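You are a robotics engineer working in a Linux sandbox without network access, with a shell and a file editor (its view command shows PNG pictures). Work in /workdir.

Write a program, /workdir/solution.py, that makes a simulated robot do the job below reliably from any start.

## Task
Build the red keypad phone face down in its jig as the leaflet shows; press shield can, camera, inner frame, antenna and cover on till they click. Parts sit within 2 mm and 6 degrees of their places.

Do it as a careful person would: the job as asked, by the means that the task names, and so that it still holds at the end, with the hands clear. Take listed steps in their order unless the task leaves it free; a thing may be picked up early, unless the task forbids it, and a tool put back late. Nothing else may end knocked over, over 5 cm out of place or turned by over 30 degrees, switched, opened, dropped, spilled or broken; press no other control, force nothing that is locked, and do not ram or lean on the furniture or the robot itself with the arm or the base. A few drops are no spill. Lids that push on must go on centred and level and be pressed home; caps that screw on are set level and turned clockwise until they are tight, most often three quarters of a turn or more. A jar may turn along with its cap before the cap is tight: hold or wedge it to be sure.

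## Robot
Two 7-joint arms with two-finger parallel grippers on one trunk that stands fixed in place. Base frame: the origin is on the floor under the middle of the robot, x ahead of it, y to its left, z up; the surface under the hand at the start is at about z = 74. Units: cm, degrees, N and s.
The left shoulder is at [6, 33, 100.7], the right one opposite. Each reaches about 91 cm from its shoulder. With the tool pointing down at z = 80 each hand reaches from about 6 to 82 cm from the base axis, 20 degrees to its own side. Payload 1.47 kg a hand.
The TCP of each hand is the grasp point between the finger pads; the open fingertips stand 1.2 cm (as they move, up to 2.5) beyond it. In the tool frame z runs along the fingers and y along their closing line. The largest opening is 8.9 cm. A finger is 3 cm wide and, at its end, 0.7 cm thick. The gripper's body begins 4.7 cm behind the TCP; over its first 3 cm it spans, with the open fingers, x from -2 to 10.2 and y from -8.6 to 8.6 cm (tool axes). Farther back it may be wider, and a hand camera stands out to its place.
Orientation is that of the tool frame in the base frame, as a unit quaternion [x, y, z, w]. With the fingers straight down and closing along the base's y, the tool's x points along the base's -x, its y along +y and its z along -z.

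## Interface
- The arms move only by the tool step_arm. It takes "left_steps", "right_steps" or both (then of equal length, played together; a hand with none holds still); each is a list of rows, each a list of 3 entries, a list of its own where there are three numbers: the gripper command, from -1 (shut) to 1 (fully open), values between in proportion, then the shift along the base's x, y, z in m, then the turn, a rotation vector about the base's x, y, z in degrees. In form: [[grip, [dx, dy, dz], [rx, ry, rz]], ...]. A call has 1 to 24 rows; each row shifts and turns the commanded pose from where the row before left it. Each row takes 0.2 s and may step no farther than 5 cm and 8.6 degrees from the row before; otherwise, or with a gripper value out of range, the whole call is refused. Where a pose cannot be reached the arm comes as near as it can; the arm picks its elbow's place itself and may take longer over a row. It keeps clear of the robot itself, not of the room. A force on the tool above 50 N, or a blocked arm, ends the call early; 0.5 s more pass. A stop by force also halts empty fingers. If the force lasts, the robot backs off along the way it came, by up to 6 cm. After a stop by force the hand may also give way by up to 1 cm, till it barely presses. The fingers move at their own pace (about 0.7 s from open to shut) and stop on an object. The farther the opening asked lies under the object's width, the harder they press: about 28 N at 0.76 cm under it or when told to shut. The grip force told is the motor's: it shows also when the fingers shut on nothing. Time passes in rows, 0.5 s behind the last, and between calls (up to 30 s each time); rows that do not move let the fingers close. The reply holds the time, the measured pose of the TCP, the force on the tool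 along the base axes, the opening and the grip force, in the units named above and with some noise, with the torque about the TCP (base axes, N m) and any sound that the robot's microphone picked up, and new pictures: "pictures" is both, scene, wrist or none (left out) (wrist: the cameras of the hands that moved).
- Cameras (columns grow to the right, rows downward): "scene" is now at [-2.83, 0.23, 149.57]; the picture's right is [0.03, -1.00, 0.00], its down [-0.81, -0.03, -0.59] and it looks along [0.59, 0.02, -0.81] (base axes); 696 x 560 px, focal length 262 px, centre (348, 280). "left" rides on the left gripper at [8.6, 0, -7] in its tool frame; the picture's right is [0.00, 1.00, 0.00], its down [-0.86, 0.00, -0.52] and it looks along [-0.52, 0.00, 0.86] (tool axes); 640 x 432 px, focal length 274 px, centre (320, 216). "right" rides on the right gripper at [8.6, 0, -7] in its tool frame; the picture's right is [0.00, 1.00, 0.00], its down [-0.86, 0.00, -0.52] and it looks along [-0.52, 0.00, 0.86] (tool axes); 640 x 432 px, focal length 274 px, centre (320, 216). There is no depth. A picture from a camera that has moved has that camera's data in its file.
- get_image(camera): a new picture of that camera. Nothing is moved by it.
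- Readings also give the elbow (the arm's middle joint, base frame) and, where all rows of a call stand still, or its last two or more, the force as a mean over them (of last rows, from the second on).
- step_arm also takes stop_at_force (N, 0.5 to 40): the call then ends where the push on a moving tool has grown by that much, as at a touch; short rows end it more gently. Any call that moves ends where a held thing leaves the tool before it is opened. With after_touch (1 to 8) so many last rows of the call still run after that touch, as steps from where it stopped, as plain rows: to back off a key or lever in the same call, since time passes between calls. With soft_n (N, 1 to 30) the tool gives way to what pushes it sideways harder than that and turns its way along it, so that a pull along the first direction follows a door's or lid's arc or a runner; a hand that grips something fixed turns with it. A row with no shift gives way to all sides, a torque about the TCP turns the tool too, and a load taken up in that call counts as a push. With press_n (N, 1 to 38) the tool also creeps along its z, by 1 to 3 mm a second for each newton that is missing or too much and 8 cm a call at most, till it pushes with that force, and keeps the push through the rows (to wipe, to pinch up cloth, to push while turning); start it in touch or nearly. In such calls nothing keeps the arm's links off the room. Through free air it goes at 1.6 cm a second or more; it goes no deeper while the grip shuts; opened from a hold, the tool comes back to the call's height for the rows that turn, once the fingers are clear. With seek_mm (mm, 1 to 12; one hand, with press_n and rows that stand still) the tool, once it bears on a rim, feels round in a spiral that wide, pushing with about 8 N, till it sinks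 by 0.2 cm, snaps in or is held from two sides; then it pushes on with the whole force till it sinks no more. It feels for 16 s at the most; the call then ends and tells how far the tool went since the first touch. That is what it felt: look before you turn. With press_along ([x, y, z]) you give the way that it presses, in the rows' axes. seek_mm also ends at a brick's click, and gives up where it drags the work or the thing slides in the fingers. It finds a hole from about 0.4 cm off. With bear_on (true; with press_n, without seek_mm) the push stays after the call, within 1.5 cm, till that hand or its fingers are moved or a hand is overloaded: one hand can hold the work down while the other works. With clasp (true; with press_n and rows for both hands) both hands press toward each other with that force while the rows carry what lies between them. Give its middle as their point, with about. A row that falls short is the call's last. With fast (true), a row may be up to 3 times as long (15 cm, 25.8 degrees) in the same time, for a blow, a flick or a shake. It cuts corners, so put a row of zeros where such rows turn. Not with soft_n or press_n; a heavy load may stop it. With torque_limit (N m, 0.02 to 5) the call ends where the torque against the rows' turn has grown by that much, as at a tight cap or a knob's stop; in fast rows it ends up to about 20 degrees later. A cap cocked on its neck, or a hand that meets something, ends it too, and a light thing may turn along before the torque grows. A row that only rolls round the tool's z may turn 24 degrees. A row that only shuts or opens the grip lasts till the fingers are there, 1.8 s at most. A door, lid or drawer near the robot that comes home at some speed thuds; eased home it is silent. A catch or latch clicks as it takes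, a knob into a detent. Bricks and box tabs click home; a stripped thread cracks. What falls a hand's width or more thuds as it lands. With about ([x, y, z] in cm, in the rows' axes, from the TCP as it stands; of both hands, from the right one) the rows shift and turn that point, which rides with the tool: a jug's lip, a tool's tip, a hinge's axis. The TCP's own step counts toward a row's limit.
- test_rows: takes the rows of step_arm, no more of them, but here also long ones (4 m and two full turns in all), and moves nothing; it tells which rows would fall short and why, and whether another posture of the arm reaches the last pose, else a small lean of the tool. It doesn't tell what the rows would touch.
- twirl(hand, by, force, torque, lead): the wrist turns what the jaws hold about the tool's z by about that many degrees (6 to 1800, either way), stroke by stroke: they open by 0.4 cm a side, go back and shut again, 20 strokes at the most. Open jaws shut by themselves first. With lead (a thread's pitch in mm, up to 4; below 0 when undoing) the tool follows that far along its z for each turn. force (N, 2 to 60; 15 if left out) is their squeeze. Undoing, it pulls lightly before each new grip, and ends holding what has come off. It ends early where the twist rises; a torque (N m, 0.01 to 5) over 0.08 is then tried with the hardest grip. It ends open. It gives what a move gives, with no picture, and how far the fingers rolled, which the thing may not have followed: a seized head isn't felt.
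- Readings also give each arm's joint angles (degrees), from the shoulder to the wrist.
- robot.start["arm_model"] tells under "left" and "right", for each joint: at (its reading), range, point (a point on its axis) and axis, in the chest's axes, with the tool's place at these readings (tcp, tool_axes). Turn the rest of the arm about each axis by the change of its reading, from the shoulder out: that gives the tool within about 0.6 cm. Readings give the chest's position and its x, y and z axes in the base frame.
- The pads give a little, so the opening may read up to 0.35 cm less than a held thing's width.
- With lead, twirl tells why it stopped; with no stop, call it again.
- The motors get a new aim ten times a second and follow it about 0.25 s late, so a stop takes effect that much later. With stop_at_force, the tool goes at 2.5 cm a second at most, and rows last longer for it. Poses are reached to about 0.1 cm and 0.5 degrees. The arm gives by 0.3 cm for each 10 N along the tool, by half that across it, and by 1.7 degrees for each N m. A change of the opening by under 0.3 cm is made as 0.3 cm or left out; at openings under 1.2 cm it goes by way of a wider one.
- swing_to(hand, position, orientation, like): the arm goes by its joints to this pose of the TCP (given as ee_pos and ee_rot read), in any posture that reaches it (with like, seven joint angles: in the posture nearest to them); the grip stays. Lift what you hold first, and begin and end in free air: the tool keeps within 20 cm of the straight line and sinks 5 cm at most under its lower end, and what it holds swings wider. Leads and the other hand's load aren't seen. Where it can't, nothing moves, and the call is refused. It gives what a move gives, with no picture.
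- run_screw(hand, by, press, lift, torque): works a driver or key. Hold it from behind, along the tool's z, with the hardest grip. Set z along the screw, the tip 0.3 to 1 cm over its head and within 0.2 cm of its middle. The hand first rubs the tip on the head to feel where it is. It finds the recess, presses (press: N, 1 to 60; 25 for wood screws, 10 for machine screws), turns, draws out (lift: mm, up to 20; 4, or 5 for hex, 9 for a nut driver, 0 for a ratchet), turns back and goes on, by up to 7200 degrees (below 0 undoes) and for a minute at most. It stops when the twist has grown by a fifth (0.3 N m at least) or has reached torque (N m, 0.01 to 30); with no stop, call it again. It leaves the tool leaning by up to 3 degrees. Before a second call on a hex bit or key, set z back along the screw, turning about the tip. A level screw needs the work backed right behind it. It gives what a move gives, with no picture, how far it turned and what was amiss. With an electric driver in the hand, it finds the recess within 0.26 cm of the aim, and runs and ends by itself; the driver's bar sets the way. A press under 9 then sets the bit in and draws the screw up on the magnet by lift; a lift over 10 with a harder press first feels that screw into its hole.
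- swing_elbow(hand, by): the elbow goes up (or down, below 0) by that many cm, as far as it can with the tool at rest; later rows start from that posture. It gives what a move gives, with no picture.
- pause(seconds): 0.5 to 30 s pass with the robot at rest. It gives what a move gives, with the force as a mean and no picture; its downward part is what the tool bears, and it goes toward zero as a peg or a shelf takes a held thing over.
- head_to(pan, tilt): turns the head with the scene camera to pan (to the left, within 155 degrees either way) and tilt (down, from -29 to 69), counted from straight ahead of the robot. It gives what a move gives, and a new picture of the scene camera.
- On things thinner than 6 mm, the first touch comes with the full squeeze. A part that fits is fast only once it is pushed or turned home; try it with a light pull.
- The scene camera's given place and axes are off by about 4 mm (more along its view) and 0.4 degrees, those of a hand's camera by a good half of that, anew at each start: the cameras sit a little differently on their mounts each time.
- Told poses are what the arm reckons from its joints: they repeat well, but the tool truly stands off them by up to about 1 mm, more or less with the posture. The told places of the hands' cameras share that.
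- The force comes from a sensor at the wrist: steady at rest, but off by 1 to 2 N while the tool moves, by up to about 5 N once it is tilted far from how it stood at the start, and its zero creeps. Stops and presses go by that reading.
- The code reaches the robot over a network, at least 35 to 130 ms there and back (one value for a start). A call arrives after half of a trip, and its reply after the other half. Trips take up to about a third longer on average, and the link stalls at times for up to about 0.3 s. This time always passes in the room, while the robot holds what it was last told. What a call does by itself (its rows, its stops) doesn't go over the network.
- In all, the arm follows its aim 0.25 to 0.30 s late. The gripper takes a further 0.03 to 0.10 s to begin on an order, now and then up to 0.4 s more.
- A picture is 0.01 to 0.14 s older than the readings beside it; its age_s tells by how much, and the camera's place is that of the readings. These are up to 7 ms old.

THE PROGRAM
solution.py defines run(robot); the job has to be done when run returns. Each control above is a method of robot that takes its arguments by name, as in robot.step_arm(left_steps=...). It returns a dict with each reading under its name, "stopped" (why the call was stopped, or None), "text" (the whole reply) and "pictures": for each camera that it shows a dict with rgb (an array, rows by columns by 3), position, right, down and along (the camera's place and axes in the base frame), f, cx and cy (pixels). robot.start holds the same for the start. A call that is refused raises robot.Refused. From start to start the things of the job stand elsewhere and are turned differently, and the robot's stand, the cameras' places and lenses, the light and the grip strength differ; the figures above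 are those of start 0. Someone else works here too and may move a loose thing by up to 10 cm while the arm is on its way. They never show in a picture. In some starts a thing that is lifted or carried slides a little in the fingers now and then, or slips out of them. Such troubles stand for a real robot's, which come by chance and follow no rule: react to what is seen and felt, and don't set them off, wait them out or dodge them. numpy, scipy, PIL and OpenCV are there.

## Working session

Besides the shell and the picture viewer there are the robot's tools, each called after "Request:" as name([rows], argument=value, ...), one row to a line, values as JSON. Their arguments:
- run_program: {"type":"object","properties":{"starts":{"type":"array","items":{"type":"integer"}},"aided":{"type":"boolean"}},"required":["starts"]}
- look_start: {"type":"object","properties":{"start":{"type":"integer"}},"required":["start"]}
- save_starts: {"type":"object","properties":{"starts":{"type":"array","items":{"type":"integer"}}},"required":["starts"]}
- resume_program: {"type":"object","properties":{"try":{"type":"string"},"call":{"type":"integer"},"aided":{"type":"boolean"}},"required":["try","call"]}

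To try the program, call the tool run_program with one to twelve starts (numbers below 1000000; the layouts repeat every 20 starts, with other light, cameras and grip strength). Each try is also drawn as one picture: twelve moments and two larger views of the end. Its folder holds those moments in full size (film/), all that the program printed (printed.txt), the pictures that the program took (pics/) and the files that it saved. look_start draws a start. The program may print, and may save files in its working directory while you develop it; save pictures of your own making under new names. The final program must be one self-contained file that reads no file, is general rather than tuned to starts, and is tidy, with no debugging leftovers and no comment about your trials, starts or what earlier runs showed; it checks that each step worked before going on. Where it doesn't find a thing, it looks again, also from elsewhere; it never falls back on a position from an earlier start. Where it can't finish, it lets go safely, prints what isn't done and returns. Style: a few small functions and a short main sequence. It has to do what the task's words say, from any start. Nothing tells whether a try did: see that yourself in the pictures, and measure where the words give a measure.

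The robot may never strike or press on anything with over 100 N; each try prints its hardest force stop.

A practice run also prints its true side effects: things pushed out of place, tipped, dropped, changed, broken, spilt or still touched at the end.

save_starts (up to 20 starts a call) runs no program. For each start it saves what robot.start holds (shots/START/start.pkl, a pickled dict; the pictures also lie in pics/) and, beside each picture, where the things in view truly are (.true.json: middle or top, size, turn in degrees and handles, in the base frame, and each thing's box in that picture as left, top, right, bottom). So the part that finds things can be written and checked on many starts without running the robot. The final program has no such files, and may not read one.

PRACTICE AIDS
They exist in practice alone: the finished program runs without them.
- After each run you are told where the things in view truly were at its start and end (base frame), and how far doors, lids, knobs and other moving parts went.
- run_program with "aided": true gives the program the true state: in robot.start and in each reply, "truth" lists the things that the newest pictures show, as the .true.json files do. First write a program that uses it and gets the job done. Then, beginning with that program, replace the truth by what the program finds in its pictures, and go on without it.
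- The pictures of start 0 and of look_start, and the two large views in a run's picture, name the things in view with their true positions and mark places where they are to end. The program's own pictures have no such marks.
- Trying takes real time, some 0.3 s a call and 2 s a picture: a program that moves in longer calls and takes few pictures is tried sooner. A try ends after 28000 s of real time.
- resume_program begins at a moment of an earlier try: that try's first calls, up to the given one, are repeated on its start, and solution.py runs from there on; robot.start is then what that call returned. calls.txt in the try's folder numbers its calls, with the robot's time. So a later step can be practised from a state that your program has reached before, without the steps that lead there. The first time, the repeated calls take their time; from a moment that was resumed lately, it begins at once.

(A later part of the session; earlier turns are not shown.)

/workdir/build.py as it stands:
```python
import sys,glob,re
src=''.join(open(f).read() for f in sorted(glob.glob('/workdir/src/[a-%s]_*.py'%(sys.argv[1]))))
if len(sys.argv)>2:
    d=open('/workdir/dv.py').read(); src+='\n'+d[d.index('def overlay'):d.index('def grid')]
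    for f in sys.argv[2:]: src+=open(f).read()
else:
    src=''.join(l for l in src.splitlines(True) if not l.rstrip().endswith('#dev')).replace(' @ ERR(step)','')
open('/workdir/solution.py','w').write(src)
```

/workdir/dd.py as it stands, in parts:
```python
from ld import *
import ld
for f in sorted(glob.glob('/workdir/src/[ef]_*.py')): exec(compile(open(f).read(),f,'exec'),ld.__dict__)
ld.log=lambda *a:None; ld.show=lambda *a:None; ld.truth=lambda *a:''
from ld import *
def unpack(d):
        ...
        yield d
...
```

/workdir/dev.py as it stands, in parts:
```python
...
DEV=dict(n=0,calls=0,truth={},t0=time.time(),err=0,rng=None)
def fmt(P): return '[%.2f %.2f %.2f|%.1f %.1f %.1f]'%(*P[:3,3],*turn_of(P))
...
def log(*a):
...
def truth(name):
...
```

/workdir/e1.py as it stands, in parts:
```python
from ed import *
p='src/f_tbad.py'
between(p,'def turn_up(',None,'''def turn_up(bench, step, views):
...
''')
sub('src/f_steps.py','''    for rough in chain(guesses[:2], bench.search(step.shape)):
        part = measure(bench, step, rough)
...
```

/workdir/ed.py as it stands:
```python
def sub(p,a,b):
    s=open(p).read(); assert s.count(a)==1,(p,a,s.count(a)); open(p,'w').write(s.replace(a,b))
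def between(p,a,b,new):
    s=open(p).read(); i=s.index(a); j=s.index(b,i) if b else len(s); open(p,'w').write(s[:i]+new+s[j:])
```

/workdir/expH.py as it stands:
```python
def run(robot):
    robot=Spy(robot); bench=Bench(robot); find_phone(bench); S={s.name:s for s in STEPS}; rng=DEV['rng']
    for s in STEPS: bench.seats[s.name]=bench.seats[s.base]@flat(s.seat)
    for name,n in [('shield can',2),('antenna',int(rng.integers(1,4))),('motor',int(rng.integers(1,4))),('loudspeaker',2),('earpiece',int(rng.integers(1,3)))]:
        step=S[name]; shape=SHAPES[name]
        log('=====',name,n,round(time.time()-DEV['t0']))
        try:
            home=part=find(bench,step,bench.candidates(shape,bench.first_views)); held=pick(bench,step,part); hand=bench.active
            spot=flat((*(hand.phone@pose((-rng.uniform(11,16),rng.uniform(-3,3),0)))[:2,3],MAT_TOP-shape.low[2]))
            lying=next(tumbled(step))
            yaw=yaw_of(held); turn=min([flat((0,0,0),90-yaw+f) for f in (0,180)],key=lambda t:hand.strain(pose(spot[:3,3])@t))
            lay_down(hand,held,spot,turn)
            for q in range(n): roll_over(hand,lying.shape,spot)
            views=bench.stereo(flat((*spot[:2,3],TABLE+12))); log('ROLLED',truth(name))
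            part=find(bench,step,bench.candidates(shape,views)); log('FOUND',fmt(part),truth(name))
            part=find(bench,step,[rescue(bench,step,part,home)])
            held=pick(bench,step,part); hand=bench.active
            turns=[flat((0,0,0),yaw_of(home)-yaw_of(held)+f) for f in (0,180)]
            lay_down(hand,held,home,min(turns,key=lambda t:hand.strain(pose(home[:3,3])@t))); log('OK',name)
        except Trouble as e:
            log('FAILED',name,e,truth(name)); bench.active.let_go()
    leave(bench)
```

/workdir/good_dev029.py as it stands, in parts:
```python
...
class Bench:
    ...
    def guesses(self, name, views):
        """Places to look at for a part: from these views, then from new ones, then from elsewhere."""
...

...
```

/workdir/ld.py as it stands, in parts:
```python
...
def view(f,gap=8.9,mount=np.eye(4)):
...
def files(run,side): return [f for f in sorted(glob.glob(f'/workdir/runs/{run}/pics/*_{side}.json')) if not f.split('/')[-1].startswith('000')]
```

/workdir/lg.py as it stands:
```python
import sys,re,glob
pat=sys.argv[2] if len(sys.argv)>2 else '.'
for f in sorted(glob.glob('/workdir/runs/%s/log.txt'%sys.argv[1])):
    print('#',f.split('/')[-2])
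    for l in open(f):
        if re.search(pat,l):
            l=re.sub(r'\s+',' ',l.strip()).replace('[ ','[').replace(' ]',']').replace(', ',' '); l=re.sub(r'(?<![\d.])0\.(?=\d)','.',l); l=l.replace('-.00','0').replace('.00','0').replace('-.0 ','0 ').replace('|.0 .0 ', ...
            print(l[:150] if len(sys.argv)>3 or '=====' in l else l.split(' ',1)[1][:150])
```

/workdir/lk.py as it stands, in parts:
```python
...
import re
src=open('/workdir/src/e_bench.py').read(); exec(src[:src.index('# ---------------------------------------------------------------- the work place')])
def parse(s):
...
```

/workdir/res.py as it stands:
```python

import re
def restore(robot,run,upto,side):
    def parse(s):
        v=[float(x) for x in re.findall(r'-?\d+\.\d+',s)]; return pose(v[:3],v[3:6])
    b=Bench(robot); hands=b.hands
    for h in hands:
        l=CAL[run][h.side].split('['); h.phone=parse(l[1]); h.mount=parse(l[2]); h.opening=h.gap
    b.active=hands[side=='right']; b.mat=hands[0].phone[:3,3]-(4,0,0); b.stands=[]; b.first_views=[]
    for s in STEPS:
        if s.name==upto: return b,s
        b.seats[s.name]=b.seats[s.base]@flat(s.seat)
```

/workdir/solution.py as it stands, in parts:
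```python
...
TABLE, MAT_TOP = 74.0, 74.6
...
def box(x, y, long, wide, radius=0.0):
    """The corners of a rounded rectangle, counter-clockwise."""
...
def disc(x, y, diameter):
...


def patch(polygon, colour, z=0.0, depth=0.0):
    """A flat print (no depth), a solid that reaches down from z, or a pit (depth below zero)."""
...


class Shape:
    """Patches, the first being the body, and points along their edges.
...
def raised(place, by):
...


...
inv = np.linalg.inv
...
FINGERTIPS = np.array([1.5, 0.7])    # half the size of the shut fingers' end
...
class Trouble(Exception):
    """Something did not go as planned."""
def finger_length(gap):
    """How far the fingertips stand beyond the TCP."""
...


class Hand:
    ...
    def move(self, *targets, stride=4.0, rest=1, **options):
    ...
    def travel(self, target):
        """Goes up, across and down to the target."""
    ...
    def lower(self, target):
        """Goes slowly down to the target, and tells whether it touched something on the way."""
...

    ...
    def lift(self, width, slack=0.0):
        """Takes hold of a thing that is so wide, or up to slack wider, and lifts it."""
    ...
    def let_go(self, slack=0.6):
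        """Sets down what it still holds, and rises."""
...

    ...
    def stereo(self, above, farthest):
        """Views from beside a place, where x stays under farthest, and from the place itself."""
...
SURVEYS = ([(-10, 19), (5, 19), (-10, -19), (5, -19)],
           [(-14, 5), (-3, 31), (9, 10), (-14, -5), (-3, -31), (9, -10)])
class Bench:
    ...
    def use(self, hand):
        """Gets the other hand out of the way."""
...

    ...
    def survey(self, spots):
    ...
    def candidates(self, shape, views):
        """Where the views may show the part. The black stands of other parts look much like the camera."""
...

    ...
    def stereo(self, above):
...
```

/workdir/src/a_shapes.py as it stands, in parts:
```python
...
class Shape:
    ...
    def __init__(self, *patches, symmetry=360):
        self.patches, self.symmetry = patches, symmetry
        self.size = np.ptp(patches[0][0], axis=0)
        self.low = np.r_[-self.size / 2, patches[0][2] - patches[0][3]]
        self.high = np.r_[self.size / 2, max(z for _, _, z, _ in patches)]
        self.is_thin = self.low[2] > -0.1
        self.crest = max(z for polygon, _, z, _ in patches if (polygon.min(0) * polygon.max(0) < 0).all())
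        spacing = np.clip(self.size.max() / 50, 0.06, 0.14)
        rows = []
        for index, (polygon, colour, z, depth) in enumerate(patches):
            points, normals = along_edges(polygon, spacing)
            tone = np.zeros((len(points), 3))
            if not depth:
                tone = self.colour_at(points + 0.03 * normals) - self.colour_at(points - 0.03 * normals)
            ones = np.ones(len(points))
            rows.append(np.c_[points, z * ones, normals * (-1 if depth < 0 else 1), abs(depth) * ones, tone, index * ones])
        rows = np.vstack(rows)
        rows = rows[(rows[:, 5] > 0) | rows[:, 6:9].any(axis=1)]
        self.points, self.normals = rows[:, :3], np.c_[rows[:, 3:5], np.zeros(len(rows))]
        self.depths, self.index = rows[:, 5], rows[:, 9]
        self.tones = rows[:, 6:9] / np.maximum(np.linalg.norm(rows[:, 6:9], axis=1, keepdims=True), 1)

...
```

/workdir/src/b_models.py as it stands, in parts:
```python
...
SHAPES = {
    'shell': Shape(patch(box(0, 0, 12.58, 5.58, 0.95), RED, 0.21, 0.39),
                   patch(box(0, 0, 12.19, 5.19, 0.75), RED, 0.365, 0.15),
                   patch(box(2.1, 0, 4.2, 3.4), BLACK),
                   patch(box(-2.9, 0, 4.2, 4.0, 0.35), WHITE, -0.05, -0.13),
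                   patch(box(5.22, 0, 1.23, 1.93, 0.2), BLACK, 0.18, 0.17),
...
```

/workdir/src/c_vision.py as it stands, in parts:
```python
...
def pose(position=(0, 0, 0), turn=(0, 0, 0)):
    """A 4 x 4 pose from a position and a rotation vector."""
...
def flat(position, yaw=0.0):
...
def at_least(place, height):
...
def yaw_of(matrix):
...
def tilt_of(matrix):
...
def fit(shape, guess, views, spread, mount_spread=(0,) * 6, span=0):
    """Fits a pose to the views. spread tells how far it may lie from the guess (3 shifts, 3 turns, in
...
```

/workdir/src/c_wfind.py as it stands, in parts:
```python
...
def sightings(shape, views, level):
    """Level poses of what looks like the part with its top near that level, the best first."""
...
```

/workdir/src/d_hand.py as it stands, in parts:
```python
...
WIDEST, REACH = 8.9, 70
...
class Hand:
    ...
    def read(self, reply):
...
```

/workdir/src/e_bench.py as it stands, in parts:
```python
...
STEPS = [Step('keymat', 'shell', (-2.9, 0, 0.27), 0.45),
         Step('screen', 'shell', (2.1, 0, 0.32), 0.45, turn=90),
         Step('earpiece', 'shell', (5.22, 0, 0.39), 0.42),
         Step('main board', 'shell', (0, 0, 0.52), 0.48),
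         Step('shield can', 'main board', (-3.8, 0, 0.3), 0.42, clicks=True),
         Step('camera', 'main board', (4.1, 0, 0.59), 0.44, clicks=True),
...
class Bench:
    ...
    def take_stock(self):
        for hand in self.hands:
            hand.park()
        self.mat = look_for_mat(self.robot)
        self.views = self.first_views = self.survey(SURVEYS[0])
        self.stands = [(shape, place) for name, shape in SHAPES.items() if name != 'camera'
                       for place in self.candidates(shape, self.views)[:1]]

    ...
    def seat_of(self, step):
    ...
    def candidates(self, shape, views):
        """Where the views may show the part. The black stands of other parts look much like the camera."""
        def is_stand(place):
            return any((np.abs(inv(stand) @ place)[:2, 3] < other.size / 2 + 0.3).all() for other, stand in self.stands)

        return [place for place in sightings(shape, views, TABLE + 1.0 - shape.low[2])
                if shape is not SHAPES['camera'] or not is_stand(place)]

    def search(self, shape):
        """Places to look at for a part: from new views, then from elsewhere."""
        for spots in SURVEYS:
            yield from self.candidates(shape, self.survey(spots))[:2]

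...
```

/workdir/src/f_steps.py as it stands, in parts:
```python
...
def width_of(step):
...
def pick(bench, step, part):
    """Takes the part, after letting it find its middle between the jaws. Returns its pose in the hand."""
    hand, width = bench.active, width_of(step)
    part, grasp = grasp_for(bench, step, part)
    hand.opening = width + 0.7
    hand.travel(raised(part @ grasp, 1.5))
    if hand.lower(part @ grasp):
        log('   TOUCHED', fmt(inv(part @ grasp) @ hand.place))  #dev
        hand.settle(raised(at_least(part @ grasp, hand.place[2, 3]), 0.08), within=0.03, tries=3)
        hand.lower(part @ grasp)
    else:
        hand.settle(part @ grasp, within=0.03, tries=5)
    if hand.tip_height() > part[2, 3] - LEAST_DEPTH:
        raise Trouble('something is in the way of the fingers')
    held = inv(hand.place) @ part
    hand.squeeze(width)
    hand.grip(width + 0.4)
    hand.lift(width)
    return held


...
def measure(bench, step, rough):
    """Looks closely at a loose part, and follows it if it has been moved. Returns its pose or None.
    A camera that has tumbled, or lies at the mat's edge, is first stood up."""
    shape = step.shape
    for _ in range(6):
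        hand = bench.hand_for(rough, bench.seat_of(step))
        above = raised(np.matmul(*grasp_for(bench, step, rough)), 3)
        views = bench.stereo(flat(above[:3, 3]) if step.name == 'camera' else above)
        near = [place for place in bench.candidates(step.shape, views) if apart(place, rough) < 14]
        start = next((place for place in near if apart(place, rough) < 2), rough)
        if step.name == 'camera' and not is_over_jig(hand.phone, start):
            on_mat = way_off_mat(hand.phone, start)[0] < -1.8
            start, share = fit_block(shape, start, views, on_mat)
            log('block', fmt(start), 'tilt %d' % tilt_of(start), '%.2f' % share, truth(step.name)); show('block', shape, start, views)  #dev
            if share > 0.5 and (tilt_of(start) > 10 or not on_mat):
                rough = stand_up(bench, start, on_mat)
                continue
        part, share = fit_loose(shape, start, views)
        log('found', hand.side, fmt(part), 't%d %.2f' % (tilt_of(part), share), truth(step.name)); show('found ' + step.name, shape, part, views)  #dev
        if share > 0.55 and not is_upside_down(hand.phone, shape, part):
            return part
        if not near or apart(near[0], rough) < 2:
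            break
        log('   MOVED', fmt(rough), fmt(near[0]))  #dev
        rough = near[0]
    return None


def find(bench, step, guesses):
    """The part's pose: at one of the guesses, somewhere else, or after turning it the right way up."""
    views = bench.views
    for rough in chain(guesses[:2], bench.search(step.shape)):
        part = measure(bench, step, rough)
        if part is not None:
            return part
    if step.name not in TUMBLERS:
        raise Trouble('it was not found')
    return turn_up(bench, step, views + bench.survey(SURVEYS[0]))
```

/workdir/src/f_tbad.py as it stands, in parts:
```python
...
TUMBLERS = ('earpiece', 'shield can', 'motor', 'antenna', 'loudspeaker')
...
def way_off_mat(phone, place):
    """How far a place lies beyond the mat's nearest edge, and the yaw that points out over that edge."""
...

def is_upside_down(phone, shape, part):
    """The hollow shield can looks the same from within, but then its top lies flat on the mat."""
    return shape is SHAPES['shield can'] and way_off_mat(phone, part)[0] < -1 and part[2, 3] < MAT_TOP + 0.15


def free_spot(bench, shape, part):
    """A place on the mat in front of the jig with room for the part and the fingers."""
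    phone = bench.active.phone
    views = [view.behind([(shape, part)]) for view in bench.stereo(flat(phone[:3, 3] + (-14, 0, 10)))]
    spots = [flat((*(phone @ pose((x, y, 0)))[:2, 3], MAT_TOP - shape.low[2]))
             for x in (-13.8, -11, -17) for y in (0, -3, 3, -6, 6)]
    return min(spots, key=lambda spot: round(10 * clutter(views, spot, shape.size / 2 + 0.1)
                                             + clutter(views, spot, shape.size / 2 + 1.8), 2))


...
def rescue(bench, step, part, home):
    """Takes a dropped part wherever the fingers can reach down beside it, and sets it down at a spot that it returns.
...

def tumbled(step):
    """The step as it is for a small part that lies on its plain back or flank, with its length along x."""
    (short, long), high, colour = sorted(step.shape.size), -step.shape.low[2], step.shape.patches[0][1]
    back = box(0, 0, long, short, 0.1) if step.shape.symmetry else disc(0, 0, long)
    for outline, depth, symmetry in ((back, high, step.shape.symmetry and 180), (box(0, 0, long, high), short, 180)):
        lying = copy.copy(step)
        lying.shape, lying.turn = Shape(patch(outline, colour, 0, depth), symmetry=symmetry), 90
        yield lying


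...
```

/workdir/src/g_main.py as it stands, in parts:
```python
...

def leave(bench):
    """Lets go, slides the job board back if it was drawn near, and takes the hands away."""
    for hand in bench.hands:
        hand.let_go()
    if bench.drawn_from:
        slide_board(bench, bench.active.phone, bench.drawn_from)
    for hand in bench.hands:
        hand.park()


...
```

```bash
cd /workdir && cat > t22.py <<'E'
import sys,re
from dd import *
import ld
def parse(s):
    v=[float(x) for x in re.findall(r'-?\d+\.\d+',s)]; return pose(v[:3],v[3:6])
def data(pat):
    for f in sorted(glob.glob('runs/%s/log.txt'%pat)):
        run=f.split('/')[1]; L=open(f).read().splitlines(); name=None
        mount={s:parse([l for l in L if ' cal '+s in l][-1].split('[')[2]) for s in('left','right')}
        for l in L:
            m=re.search(r'===== ([a-z ]+?) \d',l)
            if m: name=m.group(1); first=True
            m=re.match(r' *(\d+) found (\w+) (\[.*?\])',l)
            if m and first:
                first=False; n=int(m.group(1)); side=m.group(2)
                fs=[x for x in files(run,side) if int(x.split('/')[-1][:-5].split('_')[0])<=n]; fs.sort(key=lambda x:int(x.split('/')[-1].split('_')[0]))
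                yield run,name,parse(m.group(3)),[view(x,mount=mount[side]) for x in fs[-2:]]
if __name__=='__main__':
    import collections
    R=collections.defaultdict(list)
    for run,name,P,vs in data('048*'):
        row=[]
        raw=[cv2.imread(v.file[:-5]+'.png')[...,::-1].astype('f4') for v in vs]
        for g in (1,1.5,2.2):
            for v,r in zip(vs,raw): v.rgb=cv2.GaussianBlur((r/255)**g*255*(1.6**(g-1))/g,(0,0),.6)
            S=SHAPES[name]; p,s,_=fit(S,flat(P[:3,3],yaw_of(P)),vs,(.5,.5,.5,0,0,5*bool(S.symmetry)),span=2); row+=[s,p[2,3],yaw_of(p)]
        R[name].append(row)
    for k,r in R.items():
        r=np.array(r); print('%-12s'%k,'mean',r[:,::3].mean(0),'min',r[:,::3].min(0),'z',r[:,1::3].mean(0),'sd',r[:,1::3].std(0).round(3))
E
OPENBLAS_NUM_THREADS=1 timeout 550 python t22.py
```

```text
keymat       mean [0.707 0.693 0.673] min [0. 0. 0.] z [75.749 75.73  75.706] sd [0.04  0.047 0.063]
screen       mean [0.127 0.125 0.114] min [0. 0. 0.] z [75.658 75.649 75.63 ] sd [0.078 0.063 0.044]
earpiece     mean [0.729 0.732 0.616] min [0. 0. 0.] z [75.535 75.586 75.652] sd [0.082 0.058 0.08 ]
main board   mean [0.587 0.584 0.555] min [0. 0. 0.] z [75.392 75.4   75.416] sd [0.074 0.075 0.077]
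shield can   mean [0.789 0.792 0.777] min [0. 0. 0.] z [75.302 75.303 75.306] sd [0.055 0.055 0.055]
camera       mean [0.179 0.176 0.149] min [0. 0. 0.] z [75.145 75.15  75.155] sd [0.052 0.052 0.055]
sim card     mean [0.624 0.64  0.657] min [0. 0. 0.] z [75.431 75.418 75.401] sd [0.061 0.051 0.044]
motor        mean [0.876 0.866 0.816] min [0.759 0.75  0.67 ] z [75.929 75.93  75.931] sd [0.068 0.07  0.072]
inner frame  mean [0.857 0.87  0.873] min [0.08  0.095 0.067] z [75.033 75.037 75.057] sd [0.083 0.103 0.081]
antenna      mean [0. 0. 0.] min [0. 0. 0.] z [75.741 75.741 75.741] sd [0.031 0.031 0.031]
loudspeaker  mean [0.723 0.724 0.696] min [0. 0. 0.] z [75.639 75.651 75.666] sd [0.046 0.034 0.029]
battery      mean [0. 0. 0.] min [0. 0. 0.] z [75.796 75.796 75.796] sd [0.034 0.034 0.034]
cover        mean [0.356 0.363 0.356] min [0. 0. 0.] z [76.04  76.042 76.05 ] sd [0.07  0.066 0.058]
```

```bash
cd /workdir && python - <<'E'
from ed import *
sub('src/f_steps.py',"""        if share > 0.55 and not is_upside_down(hand.phone, shape, part):
            return part""","""        if share > (0.7 if shape is SHAPES['motor'] else 0.57):
            return part""")
between('src/f_steps.py','def find(',None,'''def find(bench, step, guesses):
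    """The part's pose: at one of the guesses, somewhere else, or after turning it the right way up."""
    views = bench.views
    for rough in chain(guesses[:2], bench.search(step.shape)):
        part = measure(bench, step, rough)
        if part is not None and is_upside_down(bench, step, part):
            return turn_up(bench, step, tumbled(step)[0], part @ flat((0, 0, -step.shape.low[2]), 90))
        if part is not None:
            return part
    views = views + bench.survey(SURVEYS[0])
    for lying in tumbled(step) if step.name in TUMBLERS else ():
        for rough in bench.candidates(lying.shape, views)[:1]:
            part = measure(bench, lying, rough)
            if part is not None:
                return turn_up(bench, step, lying, part)
    raise Trouble('it was not found')
''')
between('src/f_tbad.py','def is_upside_down(','def free_spot','')
between('src/f_tbad.py','def tumbled(',None,'''def is_upside_down(bench, step, part):
    """The hollow shield can shows its holes from within as well, but then they lie flat on the mat."""
    return step.name == 'shield can' and way_off_mat(bench.active.phone, part)[0] < -1 and part[2, 3] < MAT_TOP + 0.15


def tumbled(step):
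    """The step as it is for a small part that lies with its length along x: on its back, and on its flank."""
    (short, long), high, colour = sorted(step.shape.size), -step.shape.low[2], step.shape.patches[0][1]
    back, flank = copy.copy(step), copy.copy(step)
    outline = box(0, 0, long, short, 0.1) if step.shape.symmetry else disc(0, 0, long)
    back.shape = Shape(patch(outline, colour, 0, high), symmetry=step.shape.symmetry and 180)
    flank.shape = Shape(patch(box(0, 0, long, high), colour, 0, short), symmetry=180)
    back.turn = flank.turn = 90
    return back, flank


def roll_over(hand, shape, part):
    """Gives a part that lies along x a quarter turn: a corner of the fingers takes it as the hand
    leans far over, and sets it down as the hand leans back."""
    def corner_at(x, z, lean):
        return (flat((*part[:2, 3], MAT_TOP), 90 * hand.sign) @ pose((x, 0, z), (0, lean, 0))
                @ pose((-FINGERTIPS[0], 0, finger_length(shape.size[0]))))

    hand.opening = shape.size[0] + 1.2
    hand.travel(corner_at(-0.2, 2.5, 59))
    hand.lower(corner_at(-0.2, -0.3, 59))
    log('   roll', fmt(inv(corner_at(-0.2, 0, 59)) @ hand.place))  #dev
    hand.move(raised(hand.place, 0.05))
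    hand.lift(shape.size[0], slack=0.3)
    hand.travel(corner_at(-shape.low[2] / 2, 3, -27))
    hand.let_go(slack=1.2)


def turn_up(bench, step, lying, part):
    """Rolls a part that has tumbled over at a free spot until its top shows. Returns its pose."""
    spot, hand = rescue(bench, lying, part, part), bench.active
    for _ in range(4):
        roll_over(bench.use(hand), lying.shape, spot)
        part = measure(bench, step, spot)
        if part is not None and not is_upside_down(bench, step, part):
            return part
    raise Trouble('it could not be turned the right way up')
''')
sub('expH.py',"lying=next(tumbled(step))","lying=tumbled(step)[0]")
sub('expH.py',"flat((0,0,0),90-yaw+f)","flat((0,0,0),(0 if name=='motor' else 90)-yaw+f)")
sub('expH.py',"""            part=find(bench,step,bench.candidates(shape,views)); log('FOUND',fmt(part),truth(name))
            part=find(bench,step,[rescue(bench,step,part,home)])
""","""            for a in range(3):
                try: part=find(bench,step,bench.candidates(shape,views)); log('FOUND',fmt(part),truth(name)); break
                except Trouble as e:
                    log('TROUBLE',e); bench.active.let_go(); views=bench.stereo(flat((*bench.active.place[:2,3],TABLE+12)))
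            else: raise Trouble('no')
""")
E
python build.py g dev.py expH.py && python -c "import ast;ast.parse(open('solution.py').read())"
```

```text
(no output)
```

Request:
run_program(starts=[2,3], aided=true)

```text
start 2: the program ran to its end; ended at 1240 s after 714 calls; force stops 2, the hardest at 80 N; side effects: none; picture: runs/059_start2/film.png
truly, at the start (base frame, cm): gold earpiece middle [47.0, -24.5, 75.5], turned -90.0 degrees; small screen middle [36.0, 12.5, 75.5], turned -90.0 degrees; white keymat middle [38.0, -16.5, 75.5], turned -90.0 degrees; green main board middle [49.5, 12.5, 75.5], turned -90.0 degrees; blue vibration motor middle [54.0, -24.5, 75.6], turned -90.0 degrees; yellow sim card middle [39.5, -25.0, 75.3], turned -90.0 degrees; round loudspeaker middle [47.0, -16.5, 75.5], turned -90.0 degrees; white battery pack middle [36.0, 4.0, 75.5], turned -90.0 degrees; shield can middle [54.0, -16.5, 75.2], turned -90.0 degrees; square camera middle [33.7, -8.9, 75.0], turned -37.0 degrees; grey inner frame middle [49.5, 4.0, 75.0], turned -90.0 degrees; orange antenna middle [54.0, -32.0, 75.5], turned -90.0 degrees; red battery cover middle [46.4, 26.0, 75.4], turned 180.0 degrees; red face shell middle [49.0, -6.0, 75.9], turned -90.0 degrees; blue job board middle [45.0, -6.0, 75.9], turned -90.0 degrees; keypad phone leaflet middle [73.6, 4.4, 87.3], turned -88.0 degrees
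truly, at the end (base frame, cm): small screen middle [36.0, 12.5, 75.5], turned -90.0 degrees; white keymat middle [38.0, -16.5, 75.5], turned -90.0 degrees; green main board middle [49.5, 12.5, 75.5], turned -90.0 degrees; yellow sim card middle [39.5, -25.0, 75.3], turned -90.0 degrees; round loudspeaker middle [34.4, -3.5, 74.8], turned 170.0 degrees; white battery pack middle [35.9, 4.0, 75.5], turned -91.0 degrees; shield can middle [37.0, -2.2, 74.7], turned -180.0 degrees; square camera middle [34.1, -9.0, 75.0], turned -36.0 degrees; grey inner frame middle [49.5, 4.0, 75.0], turned -90.0 degrees; orange antenna middle [54.0, -32.0, 75.5], turned -90.0 degrees; red battery cover middle [46.4, 26.0, 75.4], turned 180.0 degrees; white usb lead middle [53.7, 55.3, 74.2]; white wide usb plug middle [51.6, 64.8, 74.4], turned 0.0 degrees; white small usb plug middle [55.8, 64.7, 74.4], turned 0.0 degrees

start 3: the program ran to its end; ended at 1899 s after 1107 calls; force stops 1, the hardest at 50 N; side effects: none; picture: runs/059_start3/film.png
truly, at the start (base frame, cm): gold earpiece middle [42.0, -14.5, 75.5], turned -90.0 degrees; small screen middle [31.0, 22.5, 75.5], turned -90.0 degrees; white keymat middle [33.0, -6.5, 75.5], turned -90.0 degrees; green main board middle [44.5, 22.5, 75.5], turned -90.0 degrees; blue vibration motor middle [49.0, -14.5, 75.6], turned -90.0 degrees; yellow sim card middle [34.5, -15.0, 75.3], turned -90.0 degrees; round loudspeaker middle [42.0, -6.5, 75.5], turned -90.0 degrees; white battery pack middle [31.0, 14.0, 75.5], turned -90.0 degrees; shield can middle [49.0, -6.5, 75.2], turned -90.0 degrees; square camera middle [53.6, -9.6, 75.0], turned -133.0 degrees; grey inner frame middle [48.1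, 14.5, 75.0], turned -102.0 degrees; orange antenna middle [49.0, -22.0, 75.5], turned -90.0 degrees; red battery cover middle [51.6, 36.4, 75.4], turned 138.0 degrees; red face shell middle [44.0, 4.0, 75.9], turned -90.0 degrees; blue job board middle [40.0, 4.0, 75.9], turned -90.0 degrees; keypad phone leaflet middle [70.9, -0.2, 87.3], turned -94.0 degrees
truly, at the end (base frame, cm): gold earpiece middle [29.0, 5.4, 75.8], turned 180.0 degrees; small screen middle [31.0, 22.5, 75.5], turned -90.0 degrees; white keymat middle [33.0, -6.5, 75.5], turned -90.0 degrees; green main board middle [44.5, 22.5, 75.5], turned -90.0 degrees; blue vibration motor middle [49.0, -14.3, 75.6], turned -90.0 degrees; yellow sim card middle [34.5, -15.0, 75.3], turned -90.0 degrees; round loudspeaker middle [41.9, -6.4, 75.5], turned -165.0 degrees; white battery pack middle [30.9, 14.0, 75.5], turned -89.0 degrees; shield can middle [32.8, 6.0, 74.7], turned 180.0 degrees; square camera middle [53.6, -9.6, 75.0], turned -133.0 degrees; grey inner frame middle [45.2, 15.3, 75.0], turned -102.0 degrees; orange antenna middle [28.4, 5.5, 75.0], turned 180.0 degrees; red battery cover middle [51.6, 36.4, 75.4], turned 138.0 degrees; white usb lead middle [48.7, 65.3, 74.2]; white wide usb plug middle [46.6, 74.8, 74.4], turned 0.0 degrees
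```

```bash
cd /workdir; python lg.py '059*' '=====|ROLLED|FOUND|FAILED|OK|TROUB|roll|gap|reach|SHOVE|STOPP|found.* 0\.[5-9]' | cut -c1-130
```

```text
# 059_start2
45 ===== shield can 2 117
found right [53.97 -16.52 75.34|-.0] t0 .88 T[54.0 -16.5 75.2] y0 t0 [75.1 75.4]
gap 3.0 30
roll [-.01 -.04 -.09|0 -.3 .1]
gap 3.0 30
roll [.03 -.05 -.08|0 -.1 -.1]
gap 2.16 30
FAILED shield can the fingers missed it T[54.0 -16.5 75.2] y0 t0 [75.1 75.4]
92 ===== antenna 1 237
gap 2.6 2.58
roll [0 0 -.05|.3 -.3 -.1]
gap 2.6 2.58
ROLLED T[36.3 -5.8 74.8] y-90 t180 [74.6 75.1]
found right [36.31 -5.86 74.92|.2] t0 .98 T[36.3 -5.8 74.8] y-90 t180 [74.6 75.1]
reach [0 0 0|.0] -.31
gap .81 .80
roll [.07 0 0|-.0]
gap 2.6 2.58
roll [.02 .03 -.08|-.1 .3 .0]
gap 2.6 2.58
found right [35.15 -5.74 75.07|87.6] t0 .99 T[35.2 -5.7 74.8] y-92 t0 [74.6 75.1]
FOUND [35.15 -5.74 75.07|87.6] T[35.2 -5.7 74.8] y-92 t0 [74.6 75.1]
gap 2.6 2.58
OK antenna
280 ===== motor 3 689
found right [53.94 -24.51 75.96|.3] t0 .92 T[54.0 -24.5 75.6] y0 t0 [75.3 75.9]
gap 1.48 1.50
roll [0 .05 -.04|.1]
gap 1.51 1.50
roll [-.04 .06 -.08|.0 -.2 -.0]
gap 1.48 1.50
roll [.04 -.03 .05|.0 .2 -.2]
gap 1.51 1.50
ROLLED T[32.9 -3.4 74.9] y-61 t90 [74.6 75.3]
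found right [32.86 -3.49 75.17|-8.1 -2.6 4.0] t8 .89 T[32.9 -3.4 74.9] y-61 t90 [74.6 75.3]
reach [0 0 0|6.5 -6.5 89.8] -.48
gap 1.51 1.50
roll [-.02 -.07 -.01|-.3 0 -.1]
gap 1.51 1.50
FOUND [35.18 -5.87 75.22|-.3] T[35.2 -5.8 74.9] y0 t0 [74.6 75.2]
gap 1.48 1.50
OK motor
442 ===== loudspeaker 2 1042
found right [46.95 -16.53 75.73|.0] t0 .91 T[47.0 -16.5 75.5] y0 t0 [75.3 75.7]
gap 1.99 1.92
roll [-.24 .09 .05|.1 0 -.2]
gap .81 1.92
FAILED loudspeaker the fingers missed it T[47.0 -16.5 75.5] y0 t0 [75.3 75.7]
476 ===== earpiece 1 1118
found right [46.97 -24.54 75.61|.0] t0 .83 T[47.0 -24.5 75.5] y0 t0 [75.3 75.7]
gap 1.6 1.59
roll [.01 .01 .02|-.2 .2 -.0]
gap 1.65 1.59
ROLLED T[34.3 -7.8 75.0] y-91 t90 [74.6 75.5]
found right [35.02 12.30 75.68|-2.2 8.4 -1.2] t8 .54
found right [35.03 12.29 75.69|-2.1 8.3 -1.1] t8 .52
found right [37.91 30 76.02|90.0] t0 .79 T[34.3 -7.8 75.0] y-91 t90 [74.6 75.5]
reach [-1.20 0 0|-.0] -.21
gap .0 .89
TROUBLE the fingers missed it
found right [35.01 12.28 75.69|-2.6 8.4 -1.3] t8 .52
found right [35.05 12.32 75.64|-1.7 6.8 -.9] t6 .53
found right [34.24 -7.81 750|88.6] t0 .52 T[34.3 -7.8 75.0] y-91 t90 [74.6 75.5]
found right [34.99 12.30 75.72|-.5] t0 .51
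found right [37.98 4.84 75.99|7.8 11.1 88.5] t12 .68 T[34.3 -7.8 75.0] y-91 t90 [74.6 75.5]
reach [-.01 -1.17 .15|-9.5 9.5 89.6] -.20
gap .81 1.59
TROUBLE the fingers missed it
found right [35.05 12.34 75.59|-.2] t0 .54
found right [35.05 12.33 75.59|-.2] t0 .56
found right [34.23 -7.71 75.01|-67.9 70.5 68.5] t90 .74 T[34.3 -7.8 75.0] y-91 t90 [74.6 75.5]
FOUND [34.23 -7.71 75.01|-67.9 70.5 68.5] T[34.3 -7.8 75.0] y-91 t90 [74.6 75.5]
STOPPED stopped in row 20 (right hand): the force on the tool passed its limit at 59 N (the readings are from after the stop); the
STOPPED stopped in row 4 (right hand): the force on the tool passed its limit at 80 N (the readings are from after the stop); the 
FAILED earpiece the hand could not get there T[34.3 -7.8 75.0] y-91 t90 [74.6 75.5]
# 059_start3
47 ===== shield can 2 121
found right [48.98 -6.29 75.39|.0] t0 .75 T[49.0 -6.5 75.2] y0 t0 [75.1 75.4]
gap 3.0 30
roll [-.01 -.05 .01|.2 -.2 -.1]
gap 3.0 30
roll [.05 -.05 .08|-.1 .3 -.2]
gap 2.15 30
FAILED shield can the fingers missed it T[49.0 -6.5 75.2] y0 t0 [75.1 75.4]
93 ===== antenna 1 239
found right [48.99 -21.81 75.75|.1] t0 .67 T[49.0 -22.0 75.5] y0 t0 [75.3 75.8]
gap 2.61 2.58
roll [-.08 .06 -.08|.2 .1 -.1]
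gap 2.61 2.58
ROLLED T[28.4 5.4 75.0] y-91 t90 [74.6 75.4]
found left [32.93 14.50 76.20|90.1] t0 .95 T[28.4 5.4 75.0] y-91 t90 [74.6 75.4]
reach [0 -1.20 0|90.0] -.44
gap 1.76 2.58
TROUBLE the fingers missed it
found left [32.95 14.47 76.13|90.2] t0 .92 T[28.4 5.4 75.0] y-91 t90 [74.6 75.4]
reach [0 -1.20 0|90.0] -.43
gap 1.76 2.58
TROUBLE the fingers missed it
found left [33.30 13.62 76.10|.4 42.4 .8] t42 .25 T[28.4 5.4 75.0] y-91 t90 [74.6 75.4]
found left [32.91 14.49 76.19|90.2] t0 .94 T[28.4 5.4 75.0] y-91 t90 [74.6 75.4]
reach [0 -1.20 0|90.0] -.47
STOPPED stopped in row 1 (left hand): the force on the tool passed its limit at 50 N (the readings are from after the stop); the c
gap 1.79 2.58
TROUBLE the fingers missed it
FAILED antenna no T[28.4 5.4 75.0] y-91 t90 [74.6 75.4]
393 ===== motor 3 890
found right [48.97 -14.32 75.93|.0] t0 .81 T[49.0 -14.5 75.6] y0 t0 [75.3 75.9]
gap 1.48 1.50
roll [-.05 .05 .02|.1 .0 -.0]
gap 1.52 1.50
roll [-.04 .05 -.01|.1 .3 -.2]
gap 1.52 1.50
roll [-.02 0 .08|.1 0 .2]
gap 1.52 1.50
ROLLED T[28.4 4.2 74.9] y-67 t90 [74.6 75.3]
found left [28.41 4.22 75.22|1.1] t0 .82 T[28.4 4.2 74.9] y-67 t90 [74.6 75.3]
reach [0 -.60 0|90.0] -.36
gap 1.52 1.50
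roll [.03 -.04 .07|.1 -.3 .2]
gap 1.48 1.50
found left [30.34 .85 75.26|19.5 2.3 .8] t19 .35 T[30.3 1.0 74.9] y179 t180 [74.6 75.2]
roll [-.03 -.09 -.04|.1 .1 -.1]
gap 1.52 1.50
found left [30.34 .19 75.27|177.3] t0 .96 T[30.3 .2 74.9] y-3 t0 [74.6 75.2]
FOUND [30.34 .19 75.27|177.3] T[30.3 .2 74.9] y-3 t0 [74.6 75.2]
gap 1.48 1.50
OK motor
607 ===== loudspeaker 2 1355
found right [41.97 -6.30 75.72|.0] t0 .74 T[42.0 -6.5 75.5] y0 t0 [75.3 75.7]
gap 1.99 1.92
roll [-.08 .03 -.05|-.3 0 .1]
gap 1.99 1.92
roll [.01 -.07 .06|-.2 0 -.2]
gap 1.95 1.92
ROLLED T[31.7 2.3 74.8] y-101 t180 [74.6 75.0]
found left [31.63 2.29 75.12|.0] t0 .84 T[31.7 2.3 74.8] y-101 t180 [74.6 75.0]
reach [0 0 0|.0] -.54
gap 1.95 1.92
roll [-.03 -.02 -.06|.0 0 -.1]
gap 1.95 1.92
found left [30.39 .81 750|46.5 -11.4 -2.7] t47 .24 T[30.2 .8 75.6] y-91 t90 [74.4 76.8]
roll [.01 .04 -.02|.1 -.1 -.0]
gap 1.99 1.92
found left [30.20 .18 75.06|.0] t0 .92 T[30.2 .1 74.8] y-75 t0 [74.6 75.0]
FOUND [30.20 .18 75.06|.0] T[30.2 .1 74.8] y-75 t0 [74.6 75.0]
gap 1.95 1.92
OK loudspeaker
794 ===== earpiece 1 1799
found right [42.03 -14.30 75.59|-.0] t0 .65 T[42.0 -14.5 75.5] y0 t0 [75.3 75.7]
gap 1.6 1.59
roll [-.72 -.01 .41|.0 .1 -.4]
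gap 1.6 1.59
ROLLED T[29.0 5.4 75.8] y-90 t90 [75.4 76.3]
found left [30.11 22.40 75.68|-10.5 11.5 -5.2] t15 .50
found left [30.08 22.38 75.67|-7.6 9.4 -4.3] t12 .50
found left [32.93 14.84 76.09|89.2] t0 .82 T[29.0 5.4 75.8] y-90 t90 [75.4 76.3]
reach [1.20 0 0|-.0] -.28
gap .0 .89
TROUBLE the fingers missed it
found left [32.97 130 75.95|89.4] t0 .78 T[29.0 5.4 75.8] y-90 t90 [75.4 76.3]
reach [-1.20 0 0|.0] -.15
reach [0 -1.20 0|90.0] -.18
gap .7 1.59
TROUBLE the fingers missed it
found left [32.92 12.99 76.15|10.0 7.3 90.6] t11 .76 T[29.0 5.4 75.8] y-90 t90 [75.4 76.3]
reach [0 -1.17 .14|-8.6 8.6 89.7] -.34
gap .74 1.59
TROUBLE the fingers missed it
FAILED earpiece no T[29.0 5.4 75.8] y-90 t90 [75.4 76.3]
```

```bash
cd /workdir && python - <<'E'
from ed import *
sub('src/f_steps.py',"""        if share > (0.7 if shape is SHAPES['motor'] else 0.57):
            return part""","""        if share > (0.7 if shape is SHAPES['motor'] else 0.57) and tilt_of(part) < 50:
            return part""")
sub('src/f_steps.py',"""    hand, width = bench.active, width_of(step)
    part, grasp""","""    hand, width = bench.active, width_of(step)
    if tilt_of(part) > 15:
        raise Trouble('it does not lie level')
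    part, grasp""")
sub('src/f_tbad.py',"""    hand.travel(corner_at(-0.2, 2.5, 59))
    hand.lower(corner_at(-0.2, -0.3, 59))
    log('   roll', fmt(inv(corner_at(-0.2, 0, 59)) @ hand.place))  #dev""","""    hand.travel(corner_at(-0.2, 2.5, 60))
    hand.lower(corner_at(-0.2, -0.3, 60))
    log('   roll', fmt(inv(corner_at(-0.2, 0, 60)) @ hand.place))  #dev""")
sub('src/f_tbad.py',"corner_at(-shape.low[2] / 2, 3, -27)","corner_at(-shape.low[2] / 2, 3.3, -31)")
sub('src/e_bench.py',"""        self.stands = [(shape, place) for name, shape in SHAPES.items() if name != 'camera'
                       for place in self.candidates(shape, self.views)[:1]]""","""        self.stands = {name: place for name, shape in SHAPES.items() if name != 'camera'
                       for place in self.candidates(shape, self.views)[:1]}""")
between('src/e_bench.py','''        """Where the views may show the part.''','    def search(','''        """Where the views may show the part. One without a print is not sought where other parts have lain,
        for it looks much like their prints and stands."""
        def is_stand(place):
            return any((np.abs(inv(stand) @ place)[:2, 3] < SHAPES[name].size / 2 + 0.3).all()
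                       for name, stand in self.stands.items() if name != 'shell' or shape is SHAPES['camera'])

        return [place for place in sightings(shape, views, TABLE + 1.0 - shape.low[2])
                if shape.tones.any() or not is_stand(place)]

''')
sub('res.py','b.stands=[]','b.stands={}')
E
python - <<'E'
from dd import *
for n,s in SHAPES.items(): print(n,s.tones.any(),end='; ')
E
awk 'length>120' src/*.py | grep -v '#dev'; grep -n 'self.stands' src/*.py
```

```text
shell True; keymat True; screen True; earpiece True; main board True; shield can True; camera False; sim card True; motor True; inner frame True; antenna True; loudspeaker True; battery True; cover True;             rows.append(np.c_[points, z * ones, normals * (-1 if depth < 0 else 1), abs(depth) * ones, tone, index * ones])
    behind = min((flat((rear[0] - FINGERTIPS[0] - 0.5, 0, rear[2] + finger_length(0) - 0.4), flip) for flip in (0, 180)),
        hand.move(*(at_least(place @ pose((0.4, 0, 0)) @ behind, hand.place[2, 3]) for place in path), stride=0.2, **push)
        outline = [x + 1j * y * half for x, half in ((long, wide), (-long, wide), (-long - 3.2, 0.7)) for y in (-1, 0, 1)]
                ways.append((crowd - 0.1 * min(height - MAT_TOP, 0.6) + abs(roll) / 50 + 0.06 * abs(shift), place, wide))
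src/e_bench.py:50:        self.stands = {name: place for name, shape in SHAPES.items() if name != 'camera'
src/e_bench.py:80:                       for name, stand in self.stands.items() if name != 'shell' or shape is SHAPES['camera'])
```

```bash
cd /workdir && python - <<'E'
from ed import *
sub('src/a_shapes.py',"""            ones = np.ones(len(points))
            rows.append(np.c_[points, z * ones, normals * (-1 if depth < 0 else 1), abs(depth) * ones, tone, index * ones])
""","""            ones, outward = np.ones(len(points)), -normals if depth < 0 else normals
            rows.append(np.c_[points, z * ones, outward, abs(depth) * ones, tone, index * ones])
""")
sub('src/f_tbad.py',"""    behind = min((flat((rear[0] - FINGERTIPS[0] - 0.5, 0, rear[2] + finger_length(0) - 0.4), flip) for flip in (0, 180)),
""","""    position = (rear[0] - FINGERTIPS[0] - 0.5, 0, rear[2] + finger_length(0) - 0.4)
    behind = min((flat(position, flip) for flip in (0, 180)),
""")
sub('src/f_tbad.py',"""        hand.move(*(at_least(place @ pose((0.4, 0, 0)) @ behind, hand.place[2, 3]) for place in path), stride=0.2, **push)
""","""        targets = [at_least(place @ pose((0.4, 0, 0)) @ behind, hand.place[2, 3]) for place in path]
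        hand.move(*targets, stride=0.2, **push)
""")
sub('src/f_tbad.py',"""        outline = [x + 1j * y * half for x, half in ((long, wide), (-long, wide), (-long - 3.2, 0.7)) for y in (-1, 0, 1)]
""","""        sections = ((long, wide), (-long, wide), (-long - 3.2, FINGERTIPS[1]))
        outline = [x + 1j * y * half for x, half in sections for y in (-1, 0, 1)]
""")
sub('src/f_tbad.py',"""                ways.append((crowd - 0.1 * min(height - MAT_TOP, 0.6) + abs(roll) / 50 + 0.06 * abs(shift), place, wide))
""","""                cost = crowd - 0.1 * min(height - MAT_TOP, 0.6) + abs(roll) / 50 + 0.06 * abs(shift)
                ways.append((cost, place, wide))
""")
sub('src/g_main.py',"""    leave(bench)""","""    try:
        leave(bench)
    except (Trouble, robot.Refused) as trouble:
        print(f'The work place could not be left tidy: {trouble}')""")
E
cat > chaos3.py <<'E'

CHAOS=dict(done=set(),names=None)
_aim,_install=aim,install
def aim(bench,step,held):
    hand=bench.active; rng=DEV['rng']
    if CHAOS['names'] is None:
        names=[s.name for s in STEPS if s.name!='sim card']; CHAOS['names']=list(rng.choice(names,3,replace=False))+['sim card']*int(rng.random()<.3); log('PLAN',CHAOS['names'])
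    if step.name in CHAOS['done'] or step.name not in CHAOS['names']: return _aim(bench,step,held)
    CHAOS['done'].add(step.name)
    above=raised(bench.seat_of(step)@inv(held),2.6); side=above@pose((4.5,5*hand.sign,0)); level=max(TABLE+6.8,above[2,3])
    rows=hand.rows([at_least(hand.place,level),at_least(side,level),side,above,above,above],4.0)[:24]
    k=int(rng.integers(0,len(rows)-2)); hand.opening=hand.gap+.8; hand.held_width=0
    for r in rows[k:]: r[0]=2*hand.opening/WIDEST-1
    hand.read(hand.robot.step_arm(**{hand.side+'_steps':rows[:k+3]}))
    log('DROP','%d/%d'%(k,len(rows)),'hand',(inv(hand.phone)@hand.place)[:2,3])
    raise Trouble('dropped')
def install(bench,step):
    DEV['limit']=DEV['calls']+450
    try: _install(bench,step); log('OK',step.name)
    except Trouble as e:
        log('FAILED',step.name,e,truth(step.name))
        if step.name in ('main board','inner frame'): raise
        bench.seats[step.name]=bench.seats[step.base]@flat(step.seat)
    except TimeoutError:
        log('FAILED',step.name,'too long',truth(step.name)); DEV['limit']=1e9; bench.active.let_go()
        if step.name in ('main board','inner frame'): raise Trouble('too long')
        bench.seats[step.name]=bench.seats[step.base]@flat(step.seat)
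_find=find
def find(*a):
    if DEV['calls']>DEV.get('limit',1e9): raise TimeoutError
    return _find(*a)
E
grep -n 'slip' runs/048*/log.txt | cut -c1-120; for s in 83 85 89 90; do grep -B4 -A3 'slipped' runs/048_start$s/log.txt | cut -c1-140; echo; done
```

```text
runs/048_start83/log.txt:12:  70 TROUBLE it slipped out of the fingers
runs/048_start85/log.txt:132: 575 TROUBLE it slipped out of the fingers
runs/048_start89/log.txt:80: 343 TROUBLE it slipped out of the fingers
runs/048_start90/log.txt:54: 262 TROUBLE it slipped out of the fingers
  47 cal right [43.96 3.97 75.32|0.0 0.0 0.2] 0.84 [-0.06 -0.06 -0.57|-0.1 0.3 -0.1]
  47 ===== keymat 167
  53 found left [32.99 -6.49 75.80|0.0 0.0 -0.1] t0 0.95 
  68 gap 4.48 4.48
  70 TROUBLE it slipped out of the fingers
  80 found left [45.59 8.38 75.91|-13.0 -0.2 -0.5] t13 0.92 
  87   reach [0.00 1.12 0.00|10.2 -10.2 89.6] -0.45
  91 gap 4.6 4.58

 553 FEEL -0.00
 554 ===== battery 1292
 558 found right [46.08 4.04 75.79|0.0 0.0 0.1] t0 0.99 
 573 gap 3.59 3.58
 575 TROUBLE it slipped out of the fingers
 585 found right [64.12 -11.41 75.39|10.4 -0.2 -0.1] t10 0.84 
 592   reach [0.00 -0.90 0.00|-8.2 8.2 89.7] -0.47
 596 gap 5.19 5.18

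 321 after -0.01
 322 ===== sim card 730
 326 found right [34.44 -29.97 75.39|0.0 0.0 0.3] t0 0.94 
 341 gap 2.49 2.50
 343 TROUBLE it slipped out of the fingers
 353 found right [37.68 -27.18 74.72|0.0 0.0 -25.7] t0 1.00 
 353 ROUTE [-2.36 -16.24 -0.68|0.0 0.0 -25.9] (2, 0) (2, 49) [-2.9-33.8j  0.  -1.j ] 19.6
 355 SHOVE [-6.36 -16.24 0.00|-0.0 -0.0 -115.9] [10.25 4.36 0.00|0.0 0.0 25.9] True 0.23

 236 found right [49.04 -16.41 75.39|0.0 0.0 0.0] t0 0.84 
 248 gap 3.0 3.00
 253 held [0.01 0.04 -0.00|0.5 0.1 -0.3] 0.89
 253   base [0.04 0.02 0.00|0.0 0.0 -0.1] 0.86
 262 TROUBLE it slipped out of the fingers
 272 found right [40.27 -5.57 76.35|-0.5 -0.3 0.1] t0 0.81 
 276   base [0.04 -0.03 0.00|0.0 0.0 -0.0] 0.86
 276 LOOK [-0.04 0.30 0.18|-0.5 -0.1 0.1] 0.88 
```

```bash
cd /workdir && python build.py g dev.py chaos3.py && python -c "import ast;ast.parse(open('solution.py').read())"
```

```text
(no output)
```

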